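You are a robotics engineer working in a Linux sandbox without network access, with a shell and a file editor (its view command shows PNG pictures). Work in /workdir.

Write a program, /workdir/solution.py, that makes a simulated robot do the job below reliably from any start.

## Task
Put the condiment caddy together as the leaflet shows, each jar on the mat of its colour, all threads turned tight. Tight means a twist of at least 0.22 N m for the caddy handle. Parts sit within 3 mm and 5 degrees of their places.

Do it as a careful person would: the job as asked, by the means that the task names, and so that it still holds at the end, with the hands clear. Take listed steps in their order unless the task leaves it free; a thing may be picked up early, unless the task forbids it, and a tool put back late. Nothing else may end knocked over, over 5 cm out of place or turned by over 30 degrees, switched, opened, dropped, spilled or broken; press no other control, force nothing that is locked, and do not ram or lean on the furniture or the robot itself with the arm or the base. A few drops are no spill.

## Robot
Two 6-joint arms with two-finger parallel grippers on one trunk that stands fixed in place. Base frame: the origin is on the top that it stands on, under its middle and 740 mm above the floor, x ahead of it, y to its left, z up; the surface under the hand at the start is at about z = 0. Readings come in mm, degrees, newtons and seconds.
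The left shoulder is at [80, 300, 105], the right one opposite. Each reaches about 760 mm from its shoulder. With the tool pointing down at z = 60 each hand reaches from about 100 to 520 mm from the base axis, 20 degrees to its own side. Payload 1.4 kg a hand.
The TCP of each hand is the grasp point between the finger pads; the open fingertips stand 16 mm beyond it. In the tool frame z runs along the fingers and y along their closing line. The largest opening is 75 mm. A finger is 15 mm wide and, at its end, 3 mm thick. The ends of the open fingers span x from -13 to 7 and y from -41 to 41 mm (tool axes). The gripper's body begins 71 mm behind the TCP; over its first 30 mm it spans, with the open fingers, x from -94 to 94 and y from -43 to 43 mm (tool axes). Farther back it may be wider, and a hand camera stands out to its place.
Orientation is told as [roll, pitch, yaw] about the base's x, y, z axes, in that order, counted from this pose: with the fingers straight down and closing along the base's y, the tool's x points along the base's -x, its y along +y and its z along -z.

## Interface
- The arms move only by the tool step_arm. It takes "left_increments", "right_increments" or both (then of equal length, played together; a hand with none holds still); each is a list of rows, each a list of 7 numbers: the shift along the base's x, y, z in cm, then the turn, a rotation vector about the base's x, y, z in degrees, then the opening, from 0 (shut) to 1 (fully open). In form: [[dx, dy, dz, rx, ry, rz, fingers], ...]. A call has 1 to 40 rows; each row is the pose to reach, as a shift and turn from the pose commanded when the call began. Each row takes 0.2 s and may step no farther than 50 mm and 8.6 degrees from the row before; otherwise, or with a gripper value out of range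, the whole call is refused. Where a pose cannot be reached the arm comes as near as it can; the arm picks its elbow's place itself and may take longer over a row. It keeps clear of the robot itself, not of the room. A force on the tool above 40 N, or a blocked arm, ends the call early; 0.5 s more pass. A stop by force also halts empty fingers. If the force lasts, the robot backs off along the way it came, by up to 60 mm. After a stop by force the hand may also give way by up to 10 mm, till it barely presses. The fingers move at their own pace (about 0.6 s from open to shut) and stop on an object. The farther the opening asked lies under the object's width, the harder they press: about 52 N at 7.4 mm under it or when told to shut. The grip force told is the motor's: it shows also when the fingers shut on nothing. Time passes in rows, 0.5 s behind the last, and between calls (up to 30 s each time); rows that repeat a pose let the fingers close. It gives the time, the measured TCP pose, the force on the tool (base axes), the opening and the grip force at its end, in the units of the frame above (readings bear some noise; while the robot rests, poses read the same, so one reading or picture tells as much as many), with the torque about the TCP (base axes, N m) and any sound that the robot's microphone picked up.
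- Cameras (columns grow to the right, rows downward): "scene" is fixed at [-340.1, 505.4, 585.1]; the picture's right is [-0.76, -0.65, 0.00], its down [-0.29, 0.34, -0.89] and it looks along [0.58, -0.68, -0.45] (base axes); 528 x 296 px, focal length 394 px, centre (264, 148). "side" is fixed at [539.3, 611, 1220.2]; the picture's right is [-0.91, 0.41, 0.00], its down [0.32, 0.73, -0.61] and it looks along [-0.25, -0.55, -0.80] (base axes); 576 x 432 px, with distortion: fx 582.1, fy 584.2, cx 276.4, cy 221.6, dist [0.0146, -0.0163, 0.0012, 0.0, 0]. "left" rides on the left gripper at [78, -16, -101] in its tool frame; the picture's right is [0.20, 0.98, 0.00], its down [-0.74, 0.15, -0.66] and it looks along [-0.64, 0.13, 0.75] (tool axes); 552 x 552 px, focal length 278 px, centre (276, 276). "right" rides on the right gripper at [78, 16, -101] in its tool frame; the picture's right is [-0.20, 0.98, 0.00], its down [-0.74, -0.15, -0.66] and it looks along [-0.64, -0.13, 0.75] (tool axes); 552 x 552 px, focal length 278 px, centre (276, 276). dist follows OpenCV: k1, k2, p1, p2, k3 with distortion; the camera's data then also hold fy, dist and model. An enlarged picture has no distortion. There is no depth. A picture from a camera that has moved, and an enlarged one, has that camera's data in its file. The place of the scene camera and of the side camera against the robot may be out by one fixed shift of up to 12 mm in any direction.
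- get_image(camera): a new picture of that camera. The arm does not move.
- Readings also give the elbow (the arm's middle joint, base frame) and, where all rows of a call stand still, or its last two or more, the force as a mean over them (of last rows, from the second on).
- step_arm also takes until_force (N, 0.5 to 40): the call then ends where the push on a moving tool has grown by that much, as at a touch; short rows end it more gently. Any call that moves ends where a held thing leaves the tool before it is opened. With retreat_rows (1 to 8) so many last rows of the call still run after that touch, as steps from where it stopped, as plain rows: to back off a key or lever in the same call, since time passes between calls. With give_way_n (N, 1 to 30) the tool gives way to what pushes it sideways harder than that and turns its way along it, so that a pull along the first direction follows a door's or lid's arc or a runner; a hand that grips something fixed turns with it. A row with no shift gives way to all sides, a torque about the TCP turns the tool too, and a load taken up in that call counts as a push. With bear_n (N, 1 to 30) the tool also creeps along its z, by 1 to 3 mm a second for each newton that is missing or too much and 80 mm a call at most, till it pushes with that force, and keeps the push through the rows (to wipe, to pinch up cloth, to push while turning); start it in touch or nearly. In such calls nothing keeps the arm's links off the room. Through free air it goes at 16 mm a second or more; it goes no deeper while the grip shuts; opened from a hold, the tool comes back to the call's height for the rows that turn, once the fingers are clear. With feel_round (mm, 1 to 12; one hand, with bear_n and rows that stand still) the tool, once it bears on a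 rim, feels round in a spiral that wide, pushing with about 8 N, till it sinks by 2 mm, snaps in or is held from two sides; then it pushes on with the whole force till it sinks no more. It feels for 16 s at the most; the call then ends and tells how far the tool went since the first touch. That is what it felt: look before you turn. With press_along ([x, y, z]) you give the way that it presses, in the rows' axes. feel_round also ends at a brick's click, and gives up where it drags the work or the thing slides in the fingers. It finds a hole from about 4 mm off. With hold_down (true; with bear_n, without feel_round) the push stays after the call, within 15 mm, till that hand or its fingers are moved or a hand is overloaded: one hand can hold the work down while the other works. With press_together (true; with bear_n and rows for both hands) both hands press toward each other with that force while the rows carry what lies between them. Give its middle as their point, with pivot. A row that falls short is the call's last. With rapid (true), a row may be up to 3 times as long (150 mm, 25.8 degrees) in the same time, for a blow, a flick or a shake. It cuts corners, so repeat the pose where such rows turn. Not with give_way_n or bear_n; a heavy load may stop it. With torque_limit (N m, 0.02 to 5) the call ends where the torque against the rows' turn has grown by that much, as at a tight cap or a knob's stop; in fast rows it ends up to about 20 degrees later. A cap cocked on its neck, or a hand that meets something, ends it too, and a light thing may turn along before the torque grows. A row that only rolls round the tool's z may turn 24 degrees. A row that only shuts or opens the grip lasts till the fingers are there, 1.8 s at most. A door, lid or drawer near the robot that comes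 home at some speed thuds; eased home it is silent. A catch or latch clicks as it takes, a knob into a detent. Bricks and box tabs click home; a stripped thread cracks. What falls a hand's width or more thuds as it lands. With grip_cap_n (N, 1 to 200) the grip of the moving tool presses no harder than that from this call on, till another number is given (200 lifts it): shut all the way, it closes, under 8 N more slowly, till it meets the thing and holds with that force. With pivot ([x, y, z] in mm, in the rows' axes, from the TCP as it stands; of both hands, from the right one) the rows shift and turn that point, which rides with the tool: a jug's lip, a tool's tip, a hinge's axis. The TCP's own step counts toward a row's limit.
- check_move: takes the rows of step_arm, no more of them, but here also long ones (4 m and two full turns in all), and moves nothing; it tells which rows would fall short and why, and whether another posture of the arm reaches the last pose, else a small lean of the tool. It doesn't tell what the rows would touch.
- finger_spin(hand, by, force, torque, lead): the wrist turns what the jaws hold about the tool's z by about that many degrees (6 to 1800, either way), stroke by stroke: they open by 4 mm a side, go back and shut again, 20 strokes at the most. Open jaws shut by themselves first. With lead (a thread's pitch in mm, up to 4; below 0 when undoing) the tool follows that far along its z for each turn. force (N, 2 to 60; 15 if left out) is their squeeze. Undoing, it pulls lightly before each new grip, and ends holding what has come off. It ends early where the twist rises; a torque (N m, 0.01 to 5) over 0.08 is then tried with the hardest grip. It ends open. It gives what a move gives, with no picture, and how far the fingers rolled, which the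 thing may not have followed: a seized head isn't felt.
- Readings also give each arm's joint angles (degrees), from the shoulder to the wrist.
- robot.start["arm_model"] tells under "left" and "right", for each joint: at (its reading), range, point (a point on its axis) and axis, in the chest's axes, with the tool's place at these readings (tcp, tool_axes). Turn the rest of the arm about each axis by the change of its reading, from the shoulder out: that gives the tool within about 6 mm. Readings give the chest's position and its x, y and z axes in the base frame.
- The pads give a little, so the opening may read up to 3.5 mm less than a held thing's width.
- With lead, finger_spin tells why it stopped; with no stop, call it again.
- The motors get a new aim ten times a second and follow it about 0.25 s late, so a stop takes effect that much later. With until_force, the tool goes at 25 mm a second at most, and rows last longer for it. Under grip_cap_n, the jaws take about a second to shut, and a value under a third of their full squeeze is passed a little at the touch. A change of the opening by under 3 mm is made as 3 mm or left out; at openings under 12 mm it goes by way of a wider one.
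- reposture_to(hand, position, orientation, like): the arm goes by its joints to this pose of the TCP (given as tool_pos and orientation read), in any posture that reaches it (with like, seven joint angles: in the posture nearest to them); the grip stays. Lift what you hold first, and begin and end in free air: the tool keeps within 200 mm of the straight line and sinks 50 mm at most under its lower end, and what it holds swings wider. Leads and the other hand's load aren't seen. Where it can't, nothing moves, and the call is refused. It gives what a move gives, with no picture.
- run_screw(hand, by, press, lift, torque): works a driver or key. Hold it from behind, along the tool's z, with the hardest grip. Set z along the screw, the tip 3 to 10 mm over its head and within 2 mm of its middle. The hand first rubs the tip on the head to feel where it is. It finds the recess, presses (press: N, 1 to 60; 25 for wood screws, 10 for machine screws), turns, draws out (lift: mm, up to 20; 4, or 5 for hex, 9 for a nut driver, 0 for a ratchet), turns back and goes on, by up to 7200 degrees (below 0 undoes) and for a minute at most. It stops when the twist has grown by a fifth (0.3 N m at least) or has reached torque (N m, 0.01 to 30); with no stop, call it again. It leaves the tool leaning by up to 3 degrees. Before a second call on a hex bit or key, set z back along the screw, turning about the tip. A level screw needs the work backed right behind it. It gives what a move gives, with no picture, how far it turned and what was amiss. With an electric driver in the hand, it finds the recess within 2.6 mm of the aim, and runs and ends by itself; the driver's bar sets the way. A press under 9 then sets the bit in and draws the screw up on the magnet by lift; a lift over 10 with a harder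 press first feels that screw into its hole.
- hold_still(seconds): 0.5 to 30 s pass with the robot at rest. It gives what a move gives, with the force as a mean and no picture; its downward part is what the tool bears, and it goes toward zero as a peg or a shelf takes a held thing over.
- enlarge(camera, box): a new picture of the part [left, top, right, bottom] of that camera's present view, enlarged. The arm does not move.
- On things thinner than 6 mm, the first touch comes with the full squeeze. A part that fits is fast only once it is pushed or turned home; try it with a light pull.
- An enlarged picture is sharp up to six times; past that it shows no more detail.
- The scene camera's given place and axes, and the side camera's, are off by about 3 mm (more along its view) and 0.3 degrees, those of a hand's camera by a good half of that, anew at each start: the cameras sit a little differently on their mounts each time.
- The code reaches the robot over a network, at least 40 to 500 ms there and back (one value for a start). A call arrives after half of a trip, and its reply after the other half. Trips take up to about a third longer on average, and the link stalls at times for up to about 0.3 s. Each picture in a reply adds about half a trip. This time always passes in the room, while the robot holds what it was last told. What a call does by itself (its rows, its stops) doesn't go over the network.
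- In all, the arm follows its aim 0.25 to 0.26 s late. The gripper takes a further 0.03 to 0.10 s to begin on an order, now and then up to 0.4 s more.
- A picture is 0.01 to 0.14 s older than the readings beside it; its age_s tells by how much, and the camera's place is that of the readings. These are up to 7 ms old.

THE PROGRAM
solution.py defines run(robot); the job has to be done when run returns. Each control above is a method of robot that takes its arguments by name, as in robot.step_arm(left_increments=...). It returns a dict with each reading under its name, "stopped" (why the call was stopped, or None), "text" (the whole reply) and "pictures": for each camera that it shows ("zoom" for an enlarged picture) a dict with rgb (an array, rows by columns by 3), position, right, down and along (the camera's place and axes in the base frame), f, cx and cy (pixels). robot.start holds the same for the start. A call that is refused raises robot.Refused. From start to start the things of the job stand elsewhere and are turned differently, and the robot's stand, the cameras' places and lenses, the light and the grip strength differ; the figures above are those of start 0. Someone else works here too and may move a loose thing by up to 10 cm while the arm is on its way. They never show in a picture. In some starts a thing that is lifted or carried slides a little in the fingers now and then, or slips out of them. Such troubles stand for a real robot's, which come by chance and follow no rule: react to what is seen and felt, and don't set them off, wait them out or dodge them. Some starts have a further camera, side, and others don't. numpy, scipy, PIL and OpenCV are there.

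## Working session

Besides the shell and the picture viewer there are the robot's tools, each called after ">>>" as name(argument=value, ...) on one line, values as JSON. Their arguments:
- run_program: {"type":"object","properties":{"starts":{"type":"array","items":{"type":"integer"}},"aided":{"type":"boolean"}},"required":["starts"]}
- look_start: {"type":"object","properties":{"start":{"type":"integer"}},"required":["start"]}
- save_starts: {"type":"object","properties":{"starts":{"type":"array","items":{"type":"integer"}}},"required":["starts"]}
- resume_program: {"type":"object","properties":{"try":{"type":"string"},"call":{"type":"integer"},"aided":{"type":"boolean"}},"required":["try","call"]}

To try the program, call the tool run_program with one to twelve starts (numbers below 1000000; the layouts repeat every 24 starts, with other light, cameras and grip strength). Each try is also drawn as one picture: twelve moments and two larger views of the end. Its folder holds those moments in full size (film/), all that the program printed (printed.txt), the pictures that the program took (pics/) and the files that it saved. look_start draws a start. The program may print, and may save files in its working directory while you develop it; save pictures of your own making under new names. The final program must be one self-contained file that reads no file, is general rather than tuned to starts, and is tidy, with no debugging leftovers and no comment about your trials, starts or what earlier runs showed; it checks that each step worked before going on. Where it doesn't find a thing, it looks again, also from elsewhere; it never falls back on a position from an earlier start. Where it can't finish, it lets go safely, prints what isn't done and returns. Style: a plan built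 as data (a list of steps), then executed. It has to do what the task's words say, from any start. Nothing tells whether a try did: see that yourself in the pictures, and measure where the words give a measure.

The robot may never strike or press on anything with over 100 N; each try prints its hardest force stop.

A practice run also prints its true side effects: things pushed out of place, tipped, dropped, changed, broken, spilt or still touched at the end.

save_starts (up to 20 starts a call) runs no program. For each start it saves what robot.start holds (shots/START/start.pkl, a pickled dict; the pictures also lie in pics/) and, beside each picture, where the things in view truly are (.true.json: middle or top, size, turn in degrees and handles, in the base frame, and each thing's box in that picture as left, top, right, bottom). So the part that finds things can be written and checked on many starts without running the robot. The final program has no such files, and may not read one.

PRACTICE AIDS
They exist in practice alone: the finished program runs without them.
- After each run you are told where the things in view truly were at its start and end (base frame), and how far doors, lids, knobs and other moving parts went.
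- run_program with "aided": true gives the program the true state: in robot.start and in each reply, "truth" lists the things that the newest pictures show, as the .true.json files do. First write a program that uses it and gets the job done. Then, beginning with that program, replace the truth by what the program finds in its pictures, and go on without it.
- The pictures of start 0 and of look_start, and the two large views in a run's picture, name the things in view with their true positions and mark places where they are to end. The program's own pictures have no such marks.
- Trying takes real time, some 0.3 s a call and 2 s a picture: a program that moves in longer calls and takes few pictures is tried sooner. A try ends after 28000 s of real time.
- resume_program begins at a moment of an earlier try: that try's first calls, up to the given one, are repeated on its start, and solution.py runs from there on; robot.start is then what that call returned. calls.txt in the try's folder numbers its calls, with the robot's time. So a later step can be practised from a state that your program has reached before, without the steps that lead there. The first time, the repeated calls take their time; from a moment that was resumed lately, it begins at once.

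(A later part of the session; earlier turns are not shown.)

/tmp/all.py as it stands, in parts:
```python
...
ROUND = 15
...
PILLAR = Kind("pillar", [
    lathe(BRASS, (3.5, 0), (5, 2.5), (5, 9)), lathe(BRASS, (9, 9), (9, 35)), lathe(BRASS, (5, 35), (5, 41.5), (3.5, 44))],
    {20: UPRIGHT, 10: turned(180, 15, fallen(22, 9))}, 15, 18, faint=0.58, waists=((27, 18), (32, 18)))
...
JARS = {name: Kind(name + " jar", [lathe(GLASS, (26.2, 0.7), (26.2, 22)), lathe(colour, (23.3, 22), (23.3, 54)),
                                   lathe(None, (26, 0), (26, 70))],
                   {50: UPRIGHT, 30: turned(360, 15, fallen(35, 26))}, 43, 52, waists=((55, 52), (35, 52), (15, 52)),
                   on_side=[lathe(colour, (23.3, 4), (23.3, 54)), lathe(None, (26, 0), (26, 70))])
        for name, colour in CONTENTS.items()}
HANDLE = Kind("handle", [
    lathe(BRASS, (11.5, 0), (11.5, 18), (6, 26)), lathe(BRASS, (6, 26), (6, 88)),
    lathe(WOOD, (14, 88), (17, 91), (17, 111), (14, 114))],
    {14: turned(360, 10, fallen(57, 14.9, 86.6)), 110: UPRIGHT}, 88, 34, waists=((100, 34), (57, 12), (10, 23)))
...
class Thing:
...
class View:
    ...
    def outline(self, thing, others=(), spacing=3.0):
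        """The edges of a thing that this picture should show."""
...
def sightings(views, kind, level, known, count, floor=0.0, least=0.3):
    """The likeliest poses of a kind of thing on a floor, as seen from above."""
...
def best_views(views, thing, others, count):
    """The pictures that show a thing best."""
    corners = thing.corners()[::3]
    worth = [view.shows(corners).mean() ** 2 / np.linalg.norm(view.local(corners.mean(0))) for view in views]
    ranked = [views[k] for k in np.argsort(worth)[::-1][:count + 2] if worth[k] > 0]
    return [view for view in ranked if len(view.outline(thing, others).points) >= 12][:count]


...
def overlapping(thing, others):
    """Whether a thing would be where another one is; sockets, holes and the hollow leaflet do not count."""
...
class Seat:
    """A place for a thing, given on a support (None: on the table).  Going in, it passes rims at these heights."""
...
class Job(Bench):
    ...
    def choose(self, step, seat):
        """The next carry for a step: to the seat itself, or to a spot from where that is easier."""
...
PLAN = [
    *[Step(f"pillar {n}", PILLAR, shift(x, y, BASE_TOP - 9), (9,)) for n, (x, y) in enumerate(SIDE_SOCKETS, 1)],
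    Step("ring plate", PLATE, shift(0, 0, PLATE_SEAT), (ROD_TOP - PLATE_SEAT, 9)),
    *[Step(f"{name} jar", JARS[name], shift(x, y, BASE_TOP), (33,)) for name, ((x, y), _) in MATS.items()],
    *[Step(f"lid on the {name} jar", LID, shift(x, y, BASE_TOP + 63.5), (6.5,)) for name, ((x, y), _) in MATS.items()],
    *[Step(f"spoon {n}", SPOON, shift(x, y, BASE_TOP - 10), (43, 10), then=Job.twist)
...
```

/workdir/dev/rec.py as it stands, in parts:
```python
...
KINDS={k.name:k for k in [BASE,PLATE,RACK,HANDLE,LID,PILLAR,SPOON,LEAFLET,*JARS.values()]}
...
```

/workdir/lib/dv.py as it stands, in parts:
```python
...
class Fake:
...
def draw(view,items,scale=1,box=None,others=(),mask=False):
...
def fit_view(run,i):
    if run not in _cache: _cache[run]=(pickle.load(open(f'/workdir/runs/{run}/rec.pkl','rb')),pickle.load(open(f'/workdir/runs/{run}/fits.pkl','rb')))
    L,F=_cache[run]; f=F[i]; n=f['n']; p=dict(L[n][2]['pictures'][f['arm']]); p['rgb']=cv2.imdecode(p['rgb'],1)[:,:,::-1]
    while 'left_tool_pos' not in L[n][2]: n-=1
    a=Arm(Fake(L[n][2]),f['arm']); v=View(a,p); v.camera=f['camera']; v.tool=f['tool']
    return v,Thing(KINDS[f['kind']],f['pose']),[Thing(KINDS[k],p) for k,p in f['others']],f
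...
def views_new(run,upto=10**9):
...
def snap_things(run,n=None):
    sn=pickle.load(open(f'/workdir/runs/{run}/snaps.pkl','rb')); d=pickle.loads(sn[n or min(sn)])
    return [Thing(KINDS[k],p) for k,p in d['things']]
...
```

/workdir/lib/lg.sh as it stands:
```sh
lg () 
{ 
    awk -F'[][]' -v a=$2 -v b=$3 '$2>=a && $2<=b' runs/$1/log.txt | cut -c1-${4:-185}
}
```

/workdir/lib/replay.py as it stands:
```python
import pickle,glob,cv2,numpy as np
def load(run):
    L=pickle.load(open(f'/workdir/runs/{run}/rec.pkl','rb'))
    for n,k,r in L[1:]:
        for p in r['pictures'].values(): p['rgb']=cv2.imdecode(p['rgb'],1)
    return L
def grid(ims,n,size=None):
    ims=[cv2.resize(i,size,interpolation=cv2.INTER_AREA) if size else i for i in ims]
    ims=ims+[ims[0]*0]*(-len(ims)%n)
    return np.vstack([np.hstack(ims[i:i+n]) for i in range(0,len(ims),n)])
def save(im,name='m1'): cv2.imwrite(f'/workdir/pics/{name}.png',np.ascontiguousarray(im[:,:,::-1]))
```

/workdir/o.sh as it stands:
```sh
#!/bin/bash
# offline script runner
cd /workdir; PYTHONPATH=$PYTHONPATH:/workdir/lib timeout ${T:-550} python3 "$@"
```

```bash
cd /workdir && for r in 57 56 55 50 59 49; do echo "== $r"; grep "TROUBLE\|TRUTHMOVE" runs/029_start$r/log.txt | cut -c1-150; done; . lib/lg.sh; lg 029_start55 555 570 200
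```

```text
== 57
[86] TRUTHMOVE brass pillar [314. 223.  67.] 0
[104] TRUTHMOVE brass pillar [233. 303.  70.] 1
[123] TRUTHMOVE brass pillar [236. 143.  70.] 0
[141] TRUTHMOVE brass pillar [151. 220.  72.] 0
[159] TRUTHMOVE ring plate [237. 224. 121.] 1
[196] TRUTHMOVE fish sauce jar [278. 264. 117.] 0
[215] TRUTHMOVE chilli flake jar [190. 174. 119.] 1
[225] TRUTHMOVE sugar jar [396. 216.  35.] 0
[226] TRUTHMOVE sugar jar [388. 222.  35.] 0
[226] TROUBLE the white jar is not where it should be
[258] TRUTHMOVE sugar jar [280. 176. 114.] 0
[278] TRUTHMOVE jar lid [190. 264. 136.] 1
[295] TRUTHMOVE jar lid [278. 267. 133.] 1
[313] TRUTHMOVE jar lid [192. 175. 137.] 1
[350] TRUTHMOVE condiment spoon [314. 302. 138.] 1
[371] TRUTHMOVE condiment spoon [320. 144. 144.] 1
[392] TRUTHMOVE condiment spoon [150. 302. 140.] 1
[393] TROUBLE the ring plate is not where it should be
[396] TRUTHMOVE condiment spoon [401. -18. 117.] 1
[397] TROUBLE the rack is not where it should be
[436] TROUBLE the rack is not where it should be
[491] TRUTHMOVE condiment spoon [155. 138. 135.] 0
== 56
[81] TRUTHMOVE brass pillar [ 398. -121.   67.] 1
[101] TRUTHMOVE brass pillar [316. -34.  68.] 0
[122] TRUTHMOVE brass pillar [ 314. -195.   72.] 1
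[140] TRUTHMOVE brass pillar [ 234. -113.   71.] 4
[173] TRUTHMOVE ring plate [ 315. -113.  118.] 1
[185] TROUBLE the green jar is not where it should be
[239] TRUTHMOVE fish sauce jar [363. -70. 114.] 1
[259] TRUTHMOVE chilli flake jar [ 268. -155.  113.] 0
[278] TRUTHMOVE sugar jar [ 359. -160.  114.] 0
[317] TRUTHMOVE jar lid [362. -75. 133.] 3
[337] TRUTHMOVE jar lid [ 270. -158.  129.] 0
[357] TRUTHMOVE jar lid [181.  91.  39.] 1
[377] TRUTHMOVE jar lid [ 359. -160.  136.] 1
[395] TRUTHMOVE condiment spoon [402. -38. 140.] 0
[416] TRUTHMOVE condiment spoon [ 394. -199.  139.] 1
[437] TRUTHMOVE condiment spoon [237. -27. 141.] 2
[463] TRUTHMOVE condiment spoon [ 233. -192.  141.] 2
== 55
[210] TRUTHMOVE brass pillar [ 300. -303.   68.] 0
[229] TRUTHMOVE brass pillar [ 375. -218.   69.] 1
[247] TRUTHMOVE brass pillar [ 213. -231.   72.] 1
[265] TRUTHMOVE brass pillar [ 283. -144.   68.] 1
[283] TRUTHMOVE ring plate [ 294. -222.  121.] 1
[327] TRUTHMOVE fish sauce jar [ 341. -263.  116.] 0
[345] TRUTHMOVE chilli flake jar [ 245. -184.  119.] 1
[364] TRUTHMOVE sugar jar [ 253. -271.  118.] 0
[382] TRUTHMOVE jar lid [ 334. -176.  134.] 1
[415] TRUTHMOVE jar lid [329. 183.  15.] 0
[416] TRUTHMOVE jar lid [294. 194.  15.] 0
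[418] TROUBLE the lid is not where it should be
[420] TROUBLE the grip on the lid failed
[457] TRUTHMOVE jar lid [ 245. -182.  136.] 1
[475] TRUTHMOVE jar lid [ 253. -270.  135.] 1
[493] TRUTHMOVE condiment spoon [ 381. -299.  141.] 1
[513] TRUTHMOVE condiment spoon [ 217. -312.  137.] 1
[533] TRUTHMOVE condiment spoon [ 370. -133.  139.] 2
[558] TRUTHMOVE condiment spoon [ 208. -149.  137.] 0
== 50
[205] TRUTHMOVE brass pillar [317.  71.  64.] 1
[223] TRUTHMOVE brass pillar [397. 154.  70.] 1
[241] TRUTHMOVE brass pillar [234. 155.  67.] 1
[259] TRUTHMOVE brass pillar [314. 237.  71.] 1
[276] TRUTHMOVE ring plate [318. 158. 120.] 0
[313] TRUTHMOVE fish sauce jar [358. 113. 110.] 1
[333] TRUTHMOVE chilli flake jar [270. 199. 116.] 0
[351] TRUTHMOVE sugar jar [272. 110. 115.] 1
[369] TRUTHMOVE jar lid [358. 200. 133.] 2
[386] TRUTHMOVE jar lid [358. 110. 130.] 1
[423] TRUTHMOVE jar lid [273. 111. 128.] 1
[443] TRUTHMOVE condiment spoon [394.  72. 138.] 1
[456] TRUTHMOVE chilli vinegar jar [358. 198.  57.] 0
[463] TRUTHMOVE condiment spoon [233.  72. 137.] 0
[485] TRUTHMOVE condiment spoon [395. 238. 139.] 1
[504] TRUTHMOVE condiment spoon [234. 234. 139.] 1
[521] TROUBLE the grip on the handle failed
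== 59
[184] TRUTHMOVE brass pillar [ 259. -191.   68.] 0
[201] TRUTHMOVE brass pillar [ 167. -264.   71.] 0
[218] TRUTHMOVE brass pillar [ 331. -281.   72.] 1
[235] TRUTHMOVE brass pillar [ 242. -356.   74.] 1
[253] TRUTHMOVE ring plate [ 248. -271.  124.] 1
[290] TRUTHMOVE fish sauce jar [ 207. -222.  118.] 0
[310] TRUTHMOVE chilli flake jar [ 284. -322.  118.] 1
[328] TRUTHMOVE sugar jar [ 295. -232.  117.] 1
[347] TRUTHMOVE jar lid [ 200. -310.  136.] 1
[365] TRUTHMOVE jar lid [ 210. -224.  134.] 0
[402] TRUTHMOVE jar lid [ 297. -235.  135.] 0
[421] TRUTHMOVE condiment spoon [ 175. -186.  137.] 1
[446] TRUTHMOVE condiment spoon [ 339. -198.  141.] 1
[470] TRUTHMOVE condiment spoon [ 161. -346.  138.] 3
[496] TRUTHMOVE condiment spoon [ 318. -359.  142.] 6
== 49
[118] TRUTHMOVE brass pillar [389.  23.  67.] 1
[138] TRUTHMOVE brass pillar [291. -35.  69.] 0
[155] TRUTHMOVE brass pillar [451. -73.  64.] 1
[172] TRUTHMOVE brass pillar [ 351. -135.   67.] 0
[190] TRUTHMOVE ring plate [370. -55. 107.] 1
[228] TRUTHMOVE fish sauce jar [339.  -4. 113.] 1
[248] TRUTHMOVE chilli flake jar [ 401. -109.  115.] 1
[267] TRUTHMOVE sugar jar [425. -25. 104.] 1
[364] TRUTHMOVE jar lid [338.   0. 131.] 1
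[381] TRUTHMOVE jar lid [ 404. -108.  129.] 1
[401] TRUTHMOVE jar lid [425. -26. 129.] 0
[420] TRUTHMOVE condiment spoon [311.  45. 135.] 1
[445] TRUTHMOVE condiment spoon [471.   4. 144.] 2
[468] TRUTHMOVE condiment spoon [ 267. -119.  141.] 1
[495] TRUTHMOVE condiment spoon [ 427. -152.  144.] 2
[555]     r 2 rows  at [ 401.2 -544.9  115.6] miss [ 0.1  0.  -0.  -0.1 -0.2 -0. ] F [ 0.9 -1.8  0.3] T [-1.  1.  2.] w20.1 
[556]     r 6 rows  at [ 400.  -544.4  145. ] miss [-1.1  0.5  1.4  0.1 -0.2  0. ] F [-1.3  1.6 -1.4] T [-1. -3. -2.] w20.1 
[557]   fit#159 spoon held q0.77 moved [-0.  -0.5  0.3 -0.3 -0.  -0.5] at [ 402.6 -545.3   39.2] err [-1.4  0.1  1.5] tilt 0 yaw -1 | STEADY [-0.  -1.  -0.  -0.3  0.  -0.5] err [-1.4  0.1  1.2] tilt 0
[558] TRUTHMOVE condiment spoon [ 208. -149.  137.] 0
[558]     r 25 rows  at [ 207.  -150.7  183.1] miss [ 0.9  0.1 -0.8  0.1 -0.1  0.2] F [0.8 1.8 2.2] T [-5.  0. -5.] w20.1 
[559]   fit#160 spoon held q0.93 moved [-0.   0.2 -0.5  0.1  0.   0.1] at [ 207.7 -148.1   76.5] err [-0.8  0.9 -0.2] tilt 0 yaw -0 | STEADY [-0.3 -0.  -0.  -0.   0.1  0.7] err [-0.8  0.9  0.3] tilt 0
[559]   fit#161 ring plate  q0.74 moved [-1.4  1.6  0.3  0.2  0.1 -0.1] at [ 292.4 -223.4   48.4] err [-0.6  0.6 -0.4] tilt 0 yaw -0
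[560]     r 5 rows  at [ 204.5 -148.6  168.2] miss [-0.5  0.7 -0.4  0.1 -0.1  0.2] F [0.9 0.4 0.3] T [2. 1. 3.] w20.1 
[561]   fit#162 spoon held q0.85 moved [-0.  -0.4 -0.6 -0.1  0.  -0.4] at [ 205.9 -145.7   61.6] err [-0.9  1.2 -0.2] tilt 1 yaw -1 | STEADY [ 0.7  0.  -0.   0.  -0.1 -0. ] err [-0.9  1.2  0.4] tilt 1
[561]   fit#163 ring plate  q0.80 moved [ 0.2  0.7 -0.4  0.2  0.   0.2] at [ 292.6 -222.8   48. ] err [-0.4  1.2 -0.9] tilt 0 yaw -0
[562]     r 3 rows  at [ 205.1 -150.1  164.1] miss [ 0.6 -0.8  0.6 -0.3 -0.2 -0.1] F [0.5 1.  1. ] T [-7.  3.  0.] w20.1 
[563]     r 2 rows  at [ 205.  -149.4  163.1] miss [ 0.5 -0.2 -0.4  0.1  0.1 -0.1] F [0.8 1.5 2.3] T [-6.  1. -7.] w20.1 
[564]     r 5 rows {'until_force': 12.0} at [ 204.4 -149.2  150.9] miss [-0.1  0.  -0.6 -0.2  0.4 -0.1] F [0.7 1.  0.2] T [-4.  2.  1.] w20.1 
[565]     r 10 rows {'until_force': 12.0} at [ 203.  -149.3  117.6] miss [-1.5  0.   3.  -0.3 -0.3  0.2] F [ 1.9 -0.2  3.9] T [-7.  1.  2.] w20.1 
[565] SNAP put t=1100
[565] CRANK -120 60
[566]     r 15 rows  at [ 200.7 -146.   117.6] miss [-1.6 -2.4  0.  -0.7 -0.4  0.5] F [ 0.4 -0.7  2.8] T [-1.  6.  4.] w20.1 
[567]     r 2 rows  at [ 202.6 -143.5  115.2] miss [ 1.9  2.6 -2.4 -0.   0.2 -0.5] F [ 0.1 -0.1  0.4] T [0. 4. 0.] w34.0 
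[568]     r 6 rows  at [ 203.3 -142.9  175.9] miss [ 0.7  0.5  0.7  0.4 -0.3 -0.1] F [ 0.1 -1.2 -1.5] T [ 0. -3. -4.] w34.0 
[569]   fit#164 ring plate  q0.79 moved [ 1.3 -1.8  0.7 -0.2 -0.1 -0. ] at [ 293.9 -224.6   48.7] err [ 0.9 -1.6 -0. ] tilt 0 yaw -0
[569]   fit#165 spoon  q0.70 moved [ 0.1 -0.7  0.   1.2  0.4 -0. ] at [ 205.6 -146.8   11.5] err [ 0.7 -0.5 -0.3] tilt 0 yaw 0
[569] SNAP handle t=1106
[569] space, tool, rise) for tool in tools), itertools.count()),
[569] END real 1311 calls 853 cpu 277 sim 1106
```

```bash
cd /workdir && grep -h "cand \|shown" runs/029_start57/log.txt runs/029_start55/log.txt | cut -c1-190
```

```text
[45] cand leaflet 20 v 7 g 2s
[45] cand ring plate 20 v 7 g 6s
[45] cand rack 20 v 7 g 3s
[45] cand spoon 20 v 10 g 3s
[70] cand leaflet 32 v 7 g 3s 0.46[612 104 143] l0
[70] cand ring plate 32 v 7 g 6s 0.32[523 471  11] l0
[70] cand rack 32 v 7 g 2s 0.63[ 381 -111   15] l0 0.26[381 -28  14] l0
[70] cand spoon 32 v 18 g 8s 0.57[404 -21  69] l0 0.56[404 -63  69] l0 0.54[ 404 -147   69] l0 0.51[ 404 -105   69] l0
[70] cand handle 32 v 14 g 5s 0.73[ 402 -359   20] l86
[70] cand lid 32 v 20 g 10s 0.75[ 108 -165   15] l0 0.75[ 249 -326   16] l0 0.75[270 530  15] l0 0.74[ 84 563  15] l0 0.45[464 163  20] l134 0.26[ 250 -334   20] l133
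[70] cand green jar 32 v 14 g 6s 0.59[180  56  36] l0 0.29[172  53  28] l89
[70] cand brown jar 32 v 14 g 1s 0.52[322 417  36] l0 0.33[326 423  27] l90
[70] cand red jar 32 v 14 g 4s 0.56[316  44  36] l0 0.38[324  37  28] l89 0.35[ 204 -779   26] l89 0.33[  91 -794   26] l90 0.31[ 152 -783   26] l89
[70] cand white jar 32 v 14 g 2s 0.45[468 164  38] l0 0.41[473 166  26] l89
[70] cand pillar 32 v 20 g 9s 0.73[246  61  22] l0 0.70[ 206 -202   22] l0 0.70[467 -27  23] l0 0.69[314 -47  22] l0 0.51[251  53  10] l89 0.46[ 215 -671   22] l0
[77] cand ring plate 35 v 1 g 1s 0.53[522 469  15] l0
[243] shown ring plate [233.4 218.9  49.2] 0.81
[243] cand white jar 8 v 32 g 16s 0.44[389 221  36] l0 0.30[ 6 34 26] l90 0.29[396 223  26] l89
[249] cand white jar 11 v 3 g 2s 0.40[389 221  37] l0 0.26[396 222  26] l90
[427] shown ring plate [232.9 219.4  50. ] 0.79
[427] cand spoon 7 v 33 g 31s 0.56[405 -22  68] l0 0.37[505 184   8] l87
[434] cand spoon 10 v 2 g 1s 0.57[405 -21  68] l0
[434] shown lid [187.7 263.5  87.2] 0.99
[434] shown lid [276.1 264.   86.9] 1.00
[434] shown lid [189.7 174.9  86.4] 1.00
[434] shown lid [276.9 176.5  86.4] 1.00
[434] shown spoon [314.7 302.5  13.6] 0.84
[434] shown spoon [314.4 140.4  11.8] 0.89
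[452] shown ring plate [232.8 219.1  49.6] 0.82
[452] cand spoon 7 v 33 g 29s 0.52[405 -21  68] l0 0.33[510 185   3] l91
[459] cand spoon 10 v 2 g 2s 0.53[405 -21  68] l0
[459] shown lid [187.7 263.3  86.8] 1.00
[459] shown lid [276.1 263.7  86.5] 1.00
[459] shown lid [189.6 174.6  86.1] 1.00
[459] shown lid [276.8 176.2  86.2] 1.00
[459] shown spoon [314.7 302.2  13.1] 0.80
[459] shown spoon [314.3 140.   11.6] 0.80
[45] cand leaflet 20 v 7 g 2s
[45] cand ring plate 20 v 7 g 5s 0.26[502  42  11] l0
[45] cand rack 20 v 7 g 2s 0.35[ 386 -518   16] l0
[45] cand spoon 20 v 18 g 7s 0.36[ 410 -554   70] l0 0.34[ 411 -470   70] l0 0.30[ 412 -428   70] l0 0.29[ 411 -512   70] l0
[52] cand ring plate 23 v 1 g 1s 0.39[503  39  14] l0
[59] cand rack 23 v 1 g 1s 0.49[ 383 -515   14] l0
[65] cand spoon 23 v 1 g 1s
[71] cand spoon 23 v 1 g 1s
[77] cand spoon 23 v 1 g 0s 0.35[ 410 -422   70] l4
[83] cand spoon 23 v 1 g 0s
[108] cand leaflet 32 v 7 g 3s 0.37[ 611 -294  142] l0 0.26[ 612 -412  141] l0
[108] cand ring plate 32 v 7 g 6s 0.52[503  41  12] l0
[108] cand spoon 32 v 18 g 6s 0.60[ 404 -420   69] l0 0.54[ 403 -504   69] l0 0.53[ 404 -462   69] l0 0.51[ 403 -546   68] l0
[108] cand handle 32 v 14 g 5s 0.69[ 316 -693   18] l86
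[108] cand lid 32 v 20 g 10s 0.75[111 -94  15] l0 0.75[347 178  16] l0 0.74[ 226 -779   15] l0 0.73[ 490 -594   14] l0 0.40[ 456 -199   20] l134 0.26[ 482 -594   20] l133
[108] cand green jar 32 v 14 g 6s 0.58[ 117 -506   35] l0 0.42[ 116 -512   26] l89 0.35[ 103 -531   25] l90
[108] cand brown jar 32 v 14 g 0s
[108] cand red jar 32 v 14 g 3s 0.52[ 182 -626   35] l0
[108] cand white jar 32 v 14 g 3s 0.38[ 465 -204   26] l89 0.25[ 458 -200   38] l0
[108] cand pillar 32 v 20 g 11s 0.71[ 192 -411   22] l0 0.64[ 418 -674   22] l0 0.62[ 262 -664   22] l0 0.61[ 451 -495   22] l0 0.52[ 191 -422   10] l89 0.38[ 262 -677    9] l90
[115] cand white jar 35 v 2 g 1s 0.32[ 455 -200   38] l0
[121] cand pillar 35 v 1 g 1s 0.71[ 418 -675   24] l0
[127] cand pillar 35 v 1 g 1s 0.64[ 263 -664   23] l0
[133] cand pillar 35 v 1 g 1s 0.60[ 450 -495   23] l0
[140] cand pillar 35 v 1 g 1s
[181] cand brown jar 20 v 14 g 1s 0.50[338   7  37] l0 0.27[346   6  26] l89
[181] cand white jar 20 v 14 g 3s 0.49[ 455 -199   35] l0 0.44[ 461 -203   26] l90
[181] cand pillar 20 v 16 g 6s 0.61[ 450 -495   22] l0 0.53[ 265 -659   22] l0 0.32[ 260 -671    9] l90 0.29[ 97 758   9] l90
[187] cand pillar 23 v 1 g 0s 0.59[ 450 -496   23] l0
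[193] cand pillar 23 v 1 g 1s 0.62[ 263 -664   23] l0
[200] cand pillar 23 v 1 g 1s
[438] shown ring plate [ 292.6 -223.7   49.9] 0.80
[438] cand lid 8 v 48 g 41s 0.75[295 194  15] l0 0.30[ 509 -333   19] l147 0.27[ 510 -375   16] l145 0.27[115 465  20] l133 0.26[ 514 -237   36] l103
[445] cand lid 11 v 3 g 6s 0.75[294 194  15] l0
[445] shown lid [ 331.4 -175.4   86.6] 1.00
[445] shown lid [ 340.  -262.2   87.3] 1.00
```

```bash
cd /workdir && tail -30 runs/029_start55/log.txt | grep -v "^\[5[0-6][0-8]" | head; cat > /tmp/a.py <<'EOF'
from offplan import *
import traceback
run='029_start55'
def job_at(run,n):
    L=pickle.load(open(f'/workdir/runs/{run}/rec.pkl','rb')); sn=pickle.loads(pickle.load(open(f'/workdir/runs/{run}/snaps.pkl','rb'))[n])
    m=max(k for k in L if k<=n and 'left_tool_pos' in L[k][2])
    j=Job(Fake(L[m][2])); j.things=[Thing(KINDS[k],p) for k,p in sn['things']]; j.caddy=[j.things[i] for i in sn['caddy']]
    for a,s in zip(j.arms,sn['arms']): a.errors=s['errors']
    return j
j=job_at(run,569); step=PLAN[-1]
try: c=j.choose(step,Seat(j.caddy[0],step.seat,step.rims,ROUND,True)); print(c.cost)
except Exception: print(traceback.format_exc()[-1500:])
print([t.pose for t in j.things if t.kind is HANDLE])
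arms,V,L=views_new(run,108); V=V[:20]+V[-12:]
T=[t for t in snap_things(run) if t.kind not in (JARS['brown'],JARS['red'],JARS['white'],PILLAR)]
for level in JARS['brown'].rests: print([(p[:2,3].round().tolist(),overlapping(Thing(JARS['brown'],p),T),len(best_views(V,Thing(JARS['brown'],p),T,5))) for p in sightings(V,JARS['brown'],level,T,7)])
EOF
./o.sh /tmp/a.py
```

```text
[559]   fit#160 spoon held q0.93 moved [-0.   0.2 -0.5  0.1  0.   0.1] at [ 207.7 -148.1   76.5] err [-0.8  0.9 -0.2] tilt 0 yaw -0 | STEADY [-0.3 -0.  -0.  -0.   0.1  0.7] err [-0.8  0.9  0.3] tilt 0 yaw 0
[559]   fit#161 ring plate  q0.74 moved [-1.4  1.6  0.3  0.2  0.1 -0.1] at [ 292.4 -223.4   48.4] err [-0.6  0.6 -0.4] tilt 0 yaw -0
[569]   fit#164 ring plate  q0.79 moved [ 1.3 -1.8  0.7 -0.2 -0.1 -0. ] at [ 293.9 -224.6   48.7] err [ 0.9 -1.6 -0. ] tilt 0 yaw -0
[569]   fit#165 spoon  q0.70 moved [ 0.1 -0.7  0.   1.2  0.4 -0. ] at [ 205.6 -146.8   11.5] err [ 0.7 -0.5 -0.3] tilt 0 yaw 0
[569] SNAP handle t=1106
[569] space, tool, rise) for tool in tools), itertools.count()),
                                                ~~~~~~~~~~~^^^^^^^^^^^^^^^^^^^
  File "solution.py", line 1197, in awkwardness
    yaw, tilt, roll = np.abs(polar(arm, tool)[3:])
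                             ~~~~~^^^^^^^^^^^
(space, thing, seat, tilts, min(bound, best.cost))
  File "/tmp/all.py", line 1245, in best_carry
    more, turned_seat = best_seating(space, hold, width, seat, bound - cost)
                        ~~~~~~~~~~~~^^^^^^^^^^^^^^^^^^^^^^^^^^^^^^^^^^^^^^^^
  File "/tmp/all.py", line 1232, in best_seating
    cost, number = best_stance(space, tools, opening, seat.rims[0] + 8, bound)
                   ~~~~~~~~~~~^^^^^^^^^^^^^^^^^^^^^^^^^^^^^^^^^^^^^^^^^^^^^^^^
  File "/tmp/all.py", line 1207, in best_stance
    for (cost, postures), number in sorted(zip((awkwardness(space, tool, rise) for tool in tools), itertools.count()),
                                    ~~~~~~^^^^^^^^^^^^^^^^^^^^^^^^^^^^^^^^^^^^^^^^^^^^^^^^^^^^^^^^^^^^^^^^^^^^^^^^^^^^
                                           key=lambda entry: entry[0][0]):
                                           ^^^^^^^^^^^^^^^^^^^^^^^^^^^^^^
  File "/tmp/all.py", line 1207, in <genexpr>
    for (cost, postures), number in sorted(zip((awkwardness(space, tool, rise) for tool in tools), itertools.count()),
                                                ~~~~~~~~~~~^^^^^^^^^^^^^^^^^^^
  File "/tmp/all.py", line 1197, in awkwardness
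    yaw, tilt, roll = np.abs(polar(arm, tool)[3:])
                             ~~~~~^^^^^^^^^^^
  File "/tmp/all.py", line 1056, in polar
    yaw, roll = heading(T[:3, 1]) - 90, math.degrees(math.asin(T[2, 1]))
                                                     ~~~~~~~~~^^^^^^^^^
ValueError: math domain error

[array([[  -0. ,    1. ,   -0. ,  316.9],
       [  -0.1,   -0. ,   -1. , -635.9],
       [  -1. ,    0. ,    0.1,   11.4],
       [   0. ,    0. ,    0. ,    1. ]])]
[([310.0, -719.0], True, 5), ([424.0, 109.0], True, 5), ([553.0, 52.0], True, 5), ([547.0, -2.0], True, 5), ([409.0, -20.0], True, 5), ([478.0, -29.0], True, 5), ([331.0, -254.0], True, 5)]
[([354.0, -284.0], True, 5), ([568.0, 126.0], True, 5), ([559.0, 60.0], True, 5), ([340.0, -246.0], True, 5), ([487.0, 3.0], True, 5), ([390.0, -401.0], True, 5), ([553.0, -6.0], True, 5)]
```

```bash
cd /workdir && . lib/lg.sh; lg 029_start57 380 398 170 | grep -v "rows  at"; lg 029_start57 434 482 170 | grep -v "rows  at\|shown"; lg 029_start50 515 530 170
```

```text
[381]   fit#137 ring plate  q0.72 moved [ 1.3 -1.3  0.3  0.1  0.1  0.1] at [232.8 218.4  49.6] err [-1.2 -2.6  0.9] tilt 0 yaw -0
[381]   fit#138 spoon  q0.61 moved [-0.2  0.1  0.  -0.2  0.9 -0. ] at [314.7 139.7  11.4] err [-0.2 -1.4 -0.4] tilt 0 yaw 1
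[381] SNAP spoon 3 t=828
[381] CARRY spoon 3  r 14.0 [ 404. -103.] [391. -30.  50.   0.] [600.  10.  51.   0.] 
[383]   fit#139 rack  q0.63 moved [ 0.2 -1.2  0.1 -0.  -0.  -0.4] at [ 380.2 -110.6   -0.5] 
[383]   fit#140 spoon  q0.83 moved [ 0.1 -0.2  0.  -0.4  0.1 -0. ] at [ 404.3 -104.9    7.6] err [ 0.5 -0.9 -1.2] tilt 0 yaw -0
[385]     r 8 rows {'until_force': 12.0} at [ 398.6 -105.2  111.7] miss [-0.  -0.2  0.5  0.1 -0.1 -0.2] F [-1.1  0.3  0.8] T [-3.  1.  0.] w33.9 
[386]   fit#141 rack  q0.78 moved [-0.5  1.3 -0.4  0.1 -0.1  0.3] at [ 379.7 -109.3   -0.9] 
[386]   fit#142 spoon  q0.75 moved [ 0.   0.1  0.1 -0.2 -0.  -0. ] at [ 403.8 -103.4    7.3] err [-0.1  0.8 -1.5] tilt 0 yaw -0
[391]   fit#143 spoon held q0.82 moved [ 0.   0.2  0.7 -0.5 -0.   0.7] at [ 404.  -105.2   37.8] err [0.1 0.1 0. ] tilt 1 yaw 1 | STEADY [ 0.  -0.6  0.  -0.5 -0.   0.7] e
[392] TRUTHMOVE condiment spoon [150. 302. 140.] 1
[393]   fit#144 spoon held q0.83 moved [ 0.  -0.3  0.8 -0.2 -0.  -0.9] at [147.3 299.3  79. ] err [-1.4 -3.2 -0.8] tilt 1 yaw 0 | STEADY [ 0.7  0.   0.   0.  -0.2 -0.8] e
[393]   fit#145 ring plate  q0.00 moved [ 0.  0.  0.  0. -0.  0.] at [232.8 218.4  49.6] err [-1.2 -2.6  0.9] tilt 0 yaw -0
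[393] TROUBLE the ring plate is not where it should be
[396] TRUTHMOVE condiment spoon [401. -18. 117.] 1
[397]   fit#146 spoon held q0.82 moved [ 0.   0.  -0.1  0.  -0.   0. ] at [401.9 -19.5  54.7] err [ 1.  -1.7 -2. ] tilt 1 yaw -0 | STEADY [-0. -0. -0. -0.  0.  0.] err [ 
[397]   fit#147 rack  q0.00 moved [ 0.  0.  0. -0. -0.  0.] at [ 379.7 -109.3   -0.9] 
[397] TROUBLE the rack is not where it should be
[434] cand spoon 10 v 2 g 1s 0.57[405 -21  68] l0
[434] stock 7 views; missing [] gone []
[434]    + spoon [405.3 -21.4  67.6] 0 1 err [ 0.3 -1.4 -1.4] tilt 0 yaw 1
[434] CARRY spoon 3  r 17.6 [406. -22.] [440.  52.  49.  -0.] [601.   9.  51.   0.] 
[436]   fit#152 rack  q0.00 moved [-0.  0.  0. -0. -0. -0.] at [ 380.1 -111.1    0.6] 
[436] TROUBLE the rack is not where it should be
[452] cand spoon 7 v 33 g 29s 0.52[405 -21  68] l0 0.33[510 185   3] l91
[459] cand spoon 10 v 2 g 2s 0.53[405 -21  68] l0
[459] stock 7 views; missing [] gone []
[459]    + spoon [405.4 -21.2  67.7] 0 0 err [ 0.4 -1.2 -1.3] tilt 0 yaw 1
[459] CARRY spoon 3  l 19.9 [406. -21.] [469. -47.  30.   0.] [87. 16. 30.  1.] 
[462]   fit#153 rack  q0.94 moved [ 0.8 -1.   0.9 -0.1  0.  -0. ] at [ 380.7 -111.8    1.4] 
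[462]   fit#154 spoon  q0.60 moved [-0.1 -0.3  0.   1.2  0.   0. ] at [406.4 -22.7   8.2] err [ 1.1 -3.3 -0.6] tilt 0 yaw 1
[464]     l 8 rows {'until_force': 12.0} at [406.2 -21.3 116.2] miss [ 0.1 -1.1  2.6 -0.3 -0.6 -0.2] F [ 6.  -3.3  1.7] T [ 0.  0. -2.] w35.0 
[465]   fit#155 rack  q0.88 moved [-1.1 -0.1  0.6  0.1  0.  -0.1] at [ 379.6 -111.9    2. ] 
[465]   fit#156 spoon  q0.68 moved [-0.4 -0.2  0.1  0.2 -0.1  0. ] at [405.1 -23.1   9. ] err [-0.4 -3.9  0.2] tilt 0 yaw 1
[469]   fit#157 spoon held q0.61 moved [-0.   0.7  0.1  0.2 -0.   0.9] at [404.9 -22.9  36.3] err [-0.  -3.7  0.5] tilt 0 yaw 2 | STEADY [ 1.1  0.  -0.   0.  -0.2  0.9] e
[471]   fit#158 spoon held q0.81 moved [ 0.  -0.6 -0.2 -0.6  0.  -1.6] at [154.2 297.8  78.6] err [ 1.2 -0.1 -1.2] tilt 4 yaw 0 | STEADY [ 0.5 -1.9  0.  -0.6 -0.2 -1.5] e
[471]   fit#159 ring plate  q0.67 moved [-1.4  0.5 -1.7  0.2  0.2  0.2] at [231.4 219.6  48. ] err [-2.5 -1.5 -1. ] tilt 0 yaw -0
[473]   fit#160 spoon held q0.85 moved [ 0.  -0.1 -0.2  0.3  0.  -0.4] at [146.4 299.9  63.4] err [ 1.2 -0.9 -0.4] tilt 1 yaw 1 | STEADY [-0.1  0.3 -0.   0.2  0.1 -0.5] e
[473]   fit#161 ring plate  q0.74 moved [ 0.7  0.3 -0.3  0.1 -0.   0. ] at [232.1 219.8  47.6] err [-1.8 -1.2 -1.4] tilt 0 yaw -0
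[475]     l 5 rows {'until_force': 12.0} at [145.3 299.5 154.5] miss [-0.6  0.6  0.4 -0.  -0.   0. ] F [0.7 0.4 1. ] T [0. 3. 4.] w19.9 
[476]     l 10 rows {'until_force': 12.0} at [146.  298.2 118.2] miss [ 0.1 -0.7  1.   0.  -0.3 -0.4] F [0.6 0.8 4.4] T [ 2.  9. -6.] w19.9 
[476] SNAP put t=1114
[476] CRANK 0 15
[481]   fit#162 ring plate  q0.68 moved [ 0.1  0.8 -0.1  0.1 -0.   0.3] at [232.3 220.6  47.5] err [-1.7 -0.5 -1.6] tilt 0 yaw 0
[481]   fit#163 spoon  q0.67 moved [-0.   0.2  0.   0.2 -0.  -0. ] at [148.7 301.5  12.6] err [-1.9 -0.9  0.8] tilt 0 yaw 1
[481] SNAP spoon 4 t=1120
[481] CARRY spoon 4  r 2.9 [405. -64.] [414. -35.  21.  -0.] [443.  -2.  21.   1.] 
[515]     r 32 rows  at [88.  86.9 82.3] miss [-2.3 -0.1  0.2  0.4  0.   0.1] F [0.2 0.4 1.4] T [-13.  -2.  -5.] w47.1 
[516]   fit#160 handle  q0.40 moved [-0.7  1.1  0.  -0.  -0.  -0. ] at [ 86.7 193.   11.6] 
[517]     r 5 rows  at [88.1 88.1 52.9] miss [-1.5  0.   0.8 -0.1 -0.1  0.1] F [1.  0.7 1.6] T [-2.  4.  4.] w47.1 
[518]     r 8 rows {'until_force': 12.0} at [90.5 87.9 23.2] miss [ 0.9 -0.2 -0.9 -0.2 -0.  -0.2] F [1.  0.8 1.1] T [-5.  2.  1.] w47.1 
[519]   fit#161 handle  q0.58 moved [ 2.5 -1.   0.5 -0.1 -0.  -0.3] at [ 89.2 192.   12.1] 
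[520]     r 2 rows  at [90.4 87.8 22.8] miss [-0.1 -0.1 -0.4  0.2  0.2  0.1] F [ 0.2 -0.9  0.2] T [-3.  1.  0.] w37.5 
[521]     r 2 rows  at [90.3 87.1 22. ] miss [-0.1 -0.7 -0.8 -0.2  0.1 -0. ] F [-0.1 -0.3  0.2] T [ 3. -1.  4.] w47.4 
[521] TROUBLE the grip on the handle failed
[522]     r 5 rows  at [90.2 86.4 59.6] miss [-0.1 -0.7 -2.4 -0.4  0.1 -0. ] F [-0.6 -0.7 -2.8] T [10. -4.  1.] w47.4 
[523]     r 32 rows  at [  95.8 -694.4  244.2] miss [ 2.1 -0.4  2.1 -0.4  0.1  0.2] F [ 0.6  4.1 -3.3] T [ 1.  0. -2.] w47.4 
[524]     l 25 rows  at [ 58.5  96.1 215.3] miss [ 0.2  1.  -1.1 -0.5  0.2  0.1] F [-0.8  1.2 -1.5] T [-3. -1.  7.] w0.0 
[526]     l 15 rows  at [100.7 149.1 204.3] miss [-0.1 -0.  -1.3 -0.6 -0.7  0. ] F [-1.4 -2.   3.9] T [6. 1. 6.] w0.0 
[528]     l 15 rows  at [164.7 124.1 216. ] miss [ 0.   0.3 -0.4  0.7 -0.1  0.4] F [-1.5 -0.3 -1. ] T [-1. -7.  5.] w0.0 
[530]     l 34 rows  at [231.6 139.4 216.3] miss [-0.  -0.6 -0.1  0.4  0.1 -0.4] F [1.5 0.5 1.3] T [ 0.  5. -2.] w0.0 
```

```bash
cd /workdir && cat > /tmp/a.py <<'EOF'
from dv import *
ims=[]
for i in (145,147,152,139):
    v,t,o,f=fit_view('029_start57',i); ims.append(cv2.resize(draw(v,[t],1,None,o),(400,400))); print(len(v.outline(t,o).points),len(v.outline(t).points),v.camera[:3,3])
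save(grid(ims,4))
EOF
./o.sh /tmp/a.py
```

```text
8 23 [134.2 164.2 185. ]
8 16 [ 386.2 -154.4  162. ]
2 3 [ 390.  -153.4  176.5]
37 38 [267.9 -87.5 174.9]
```

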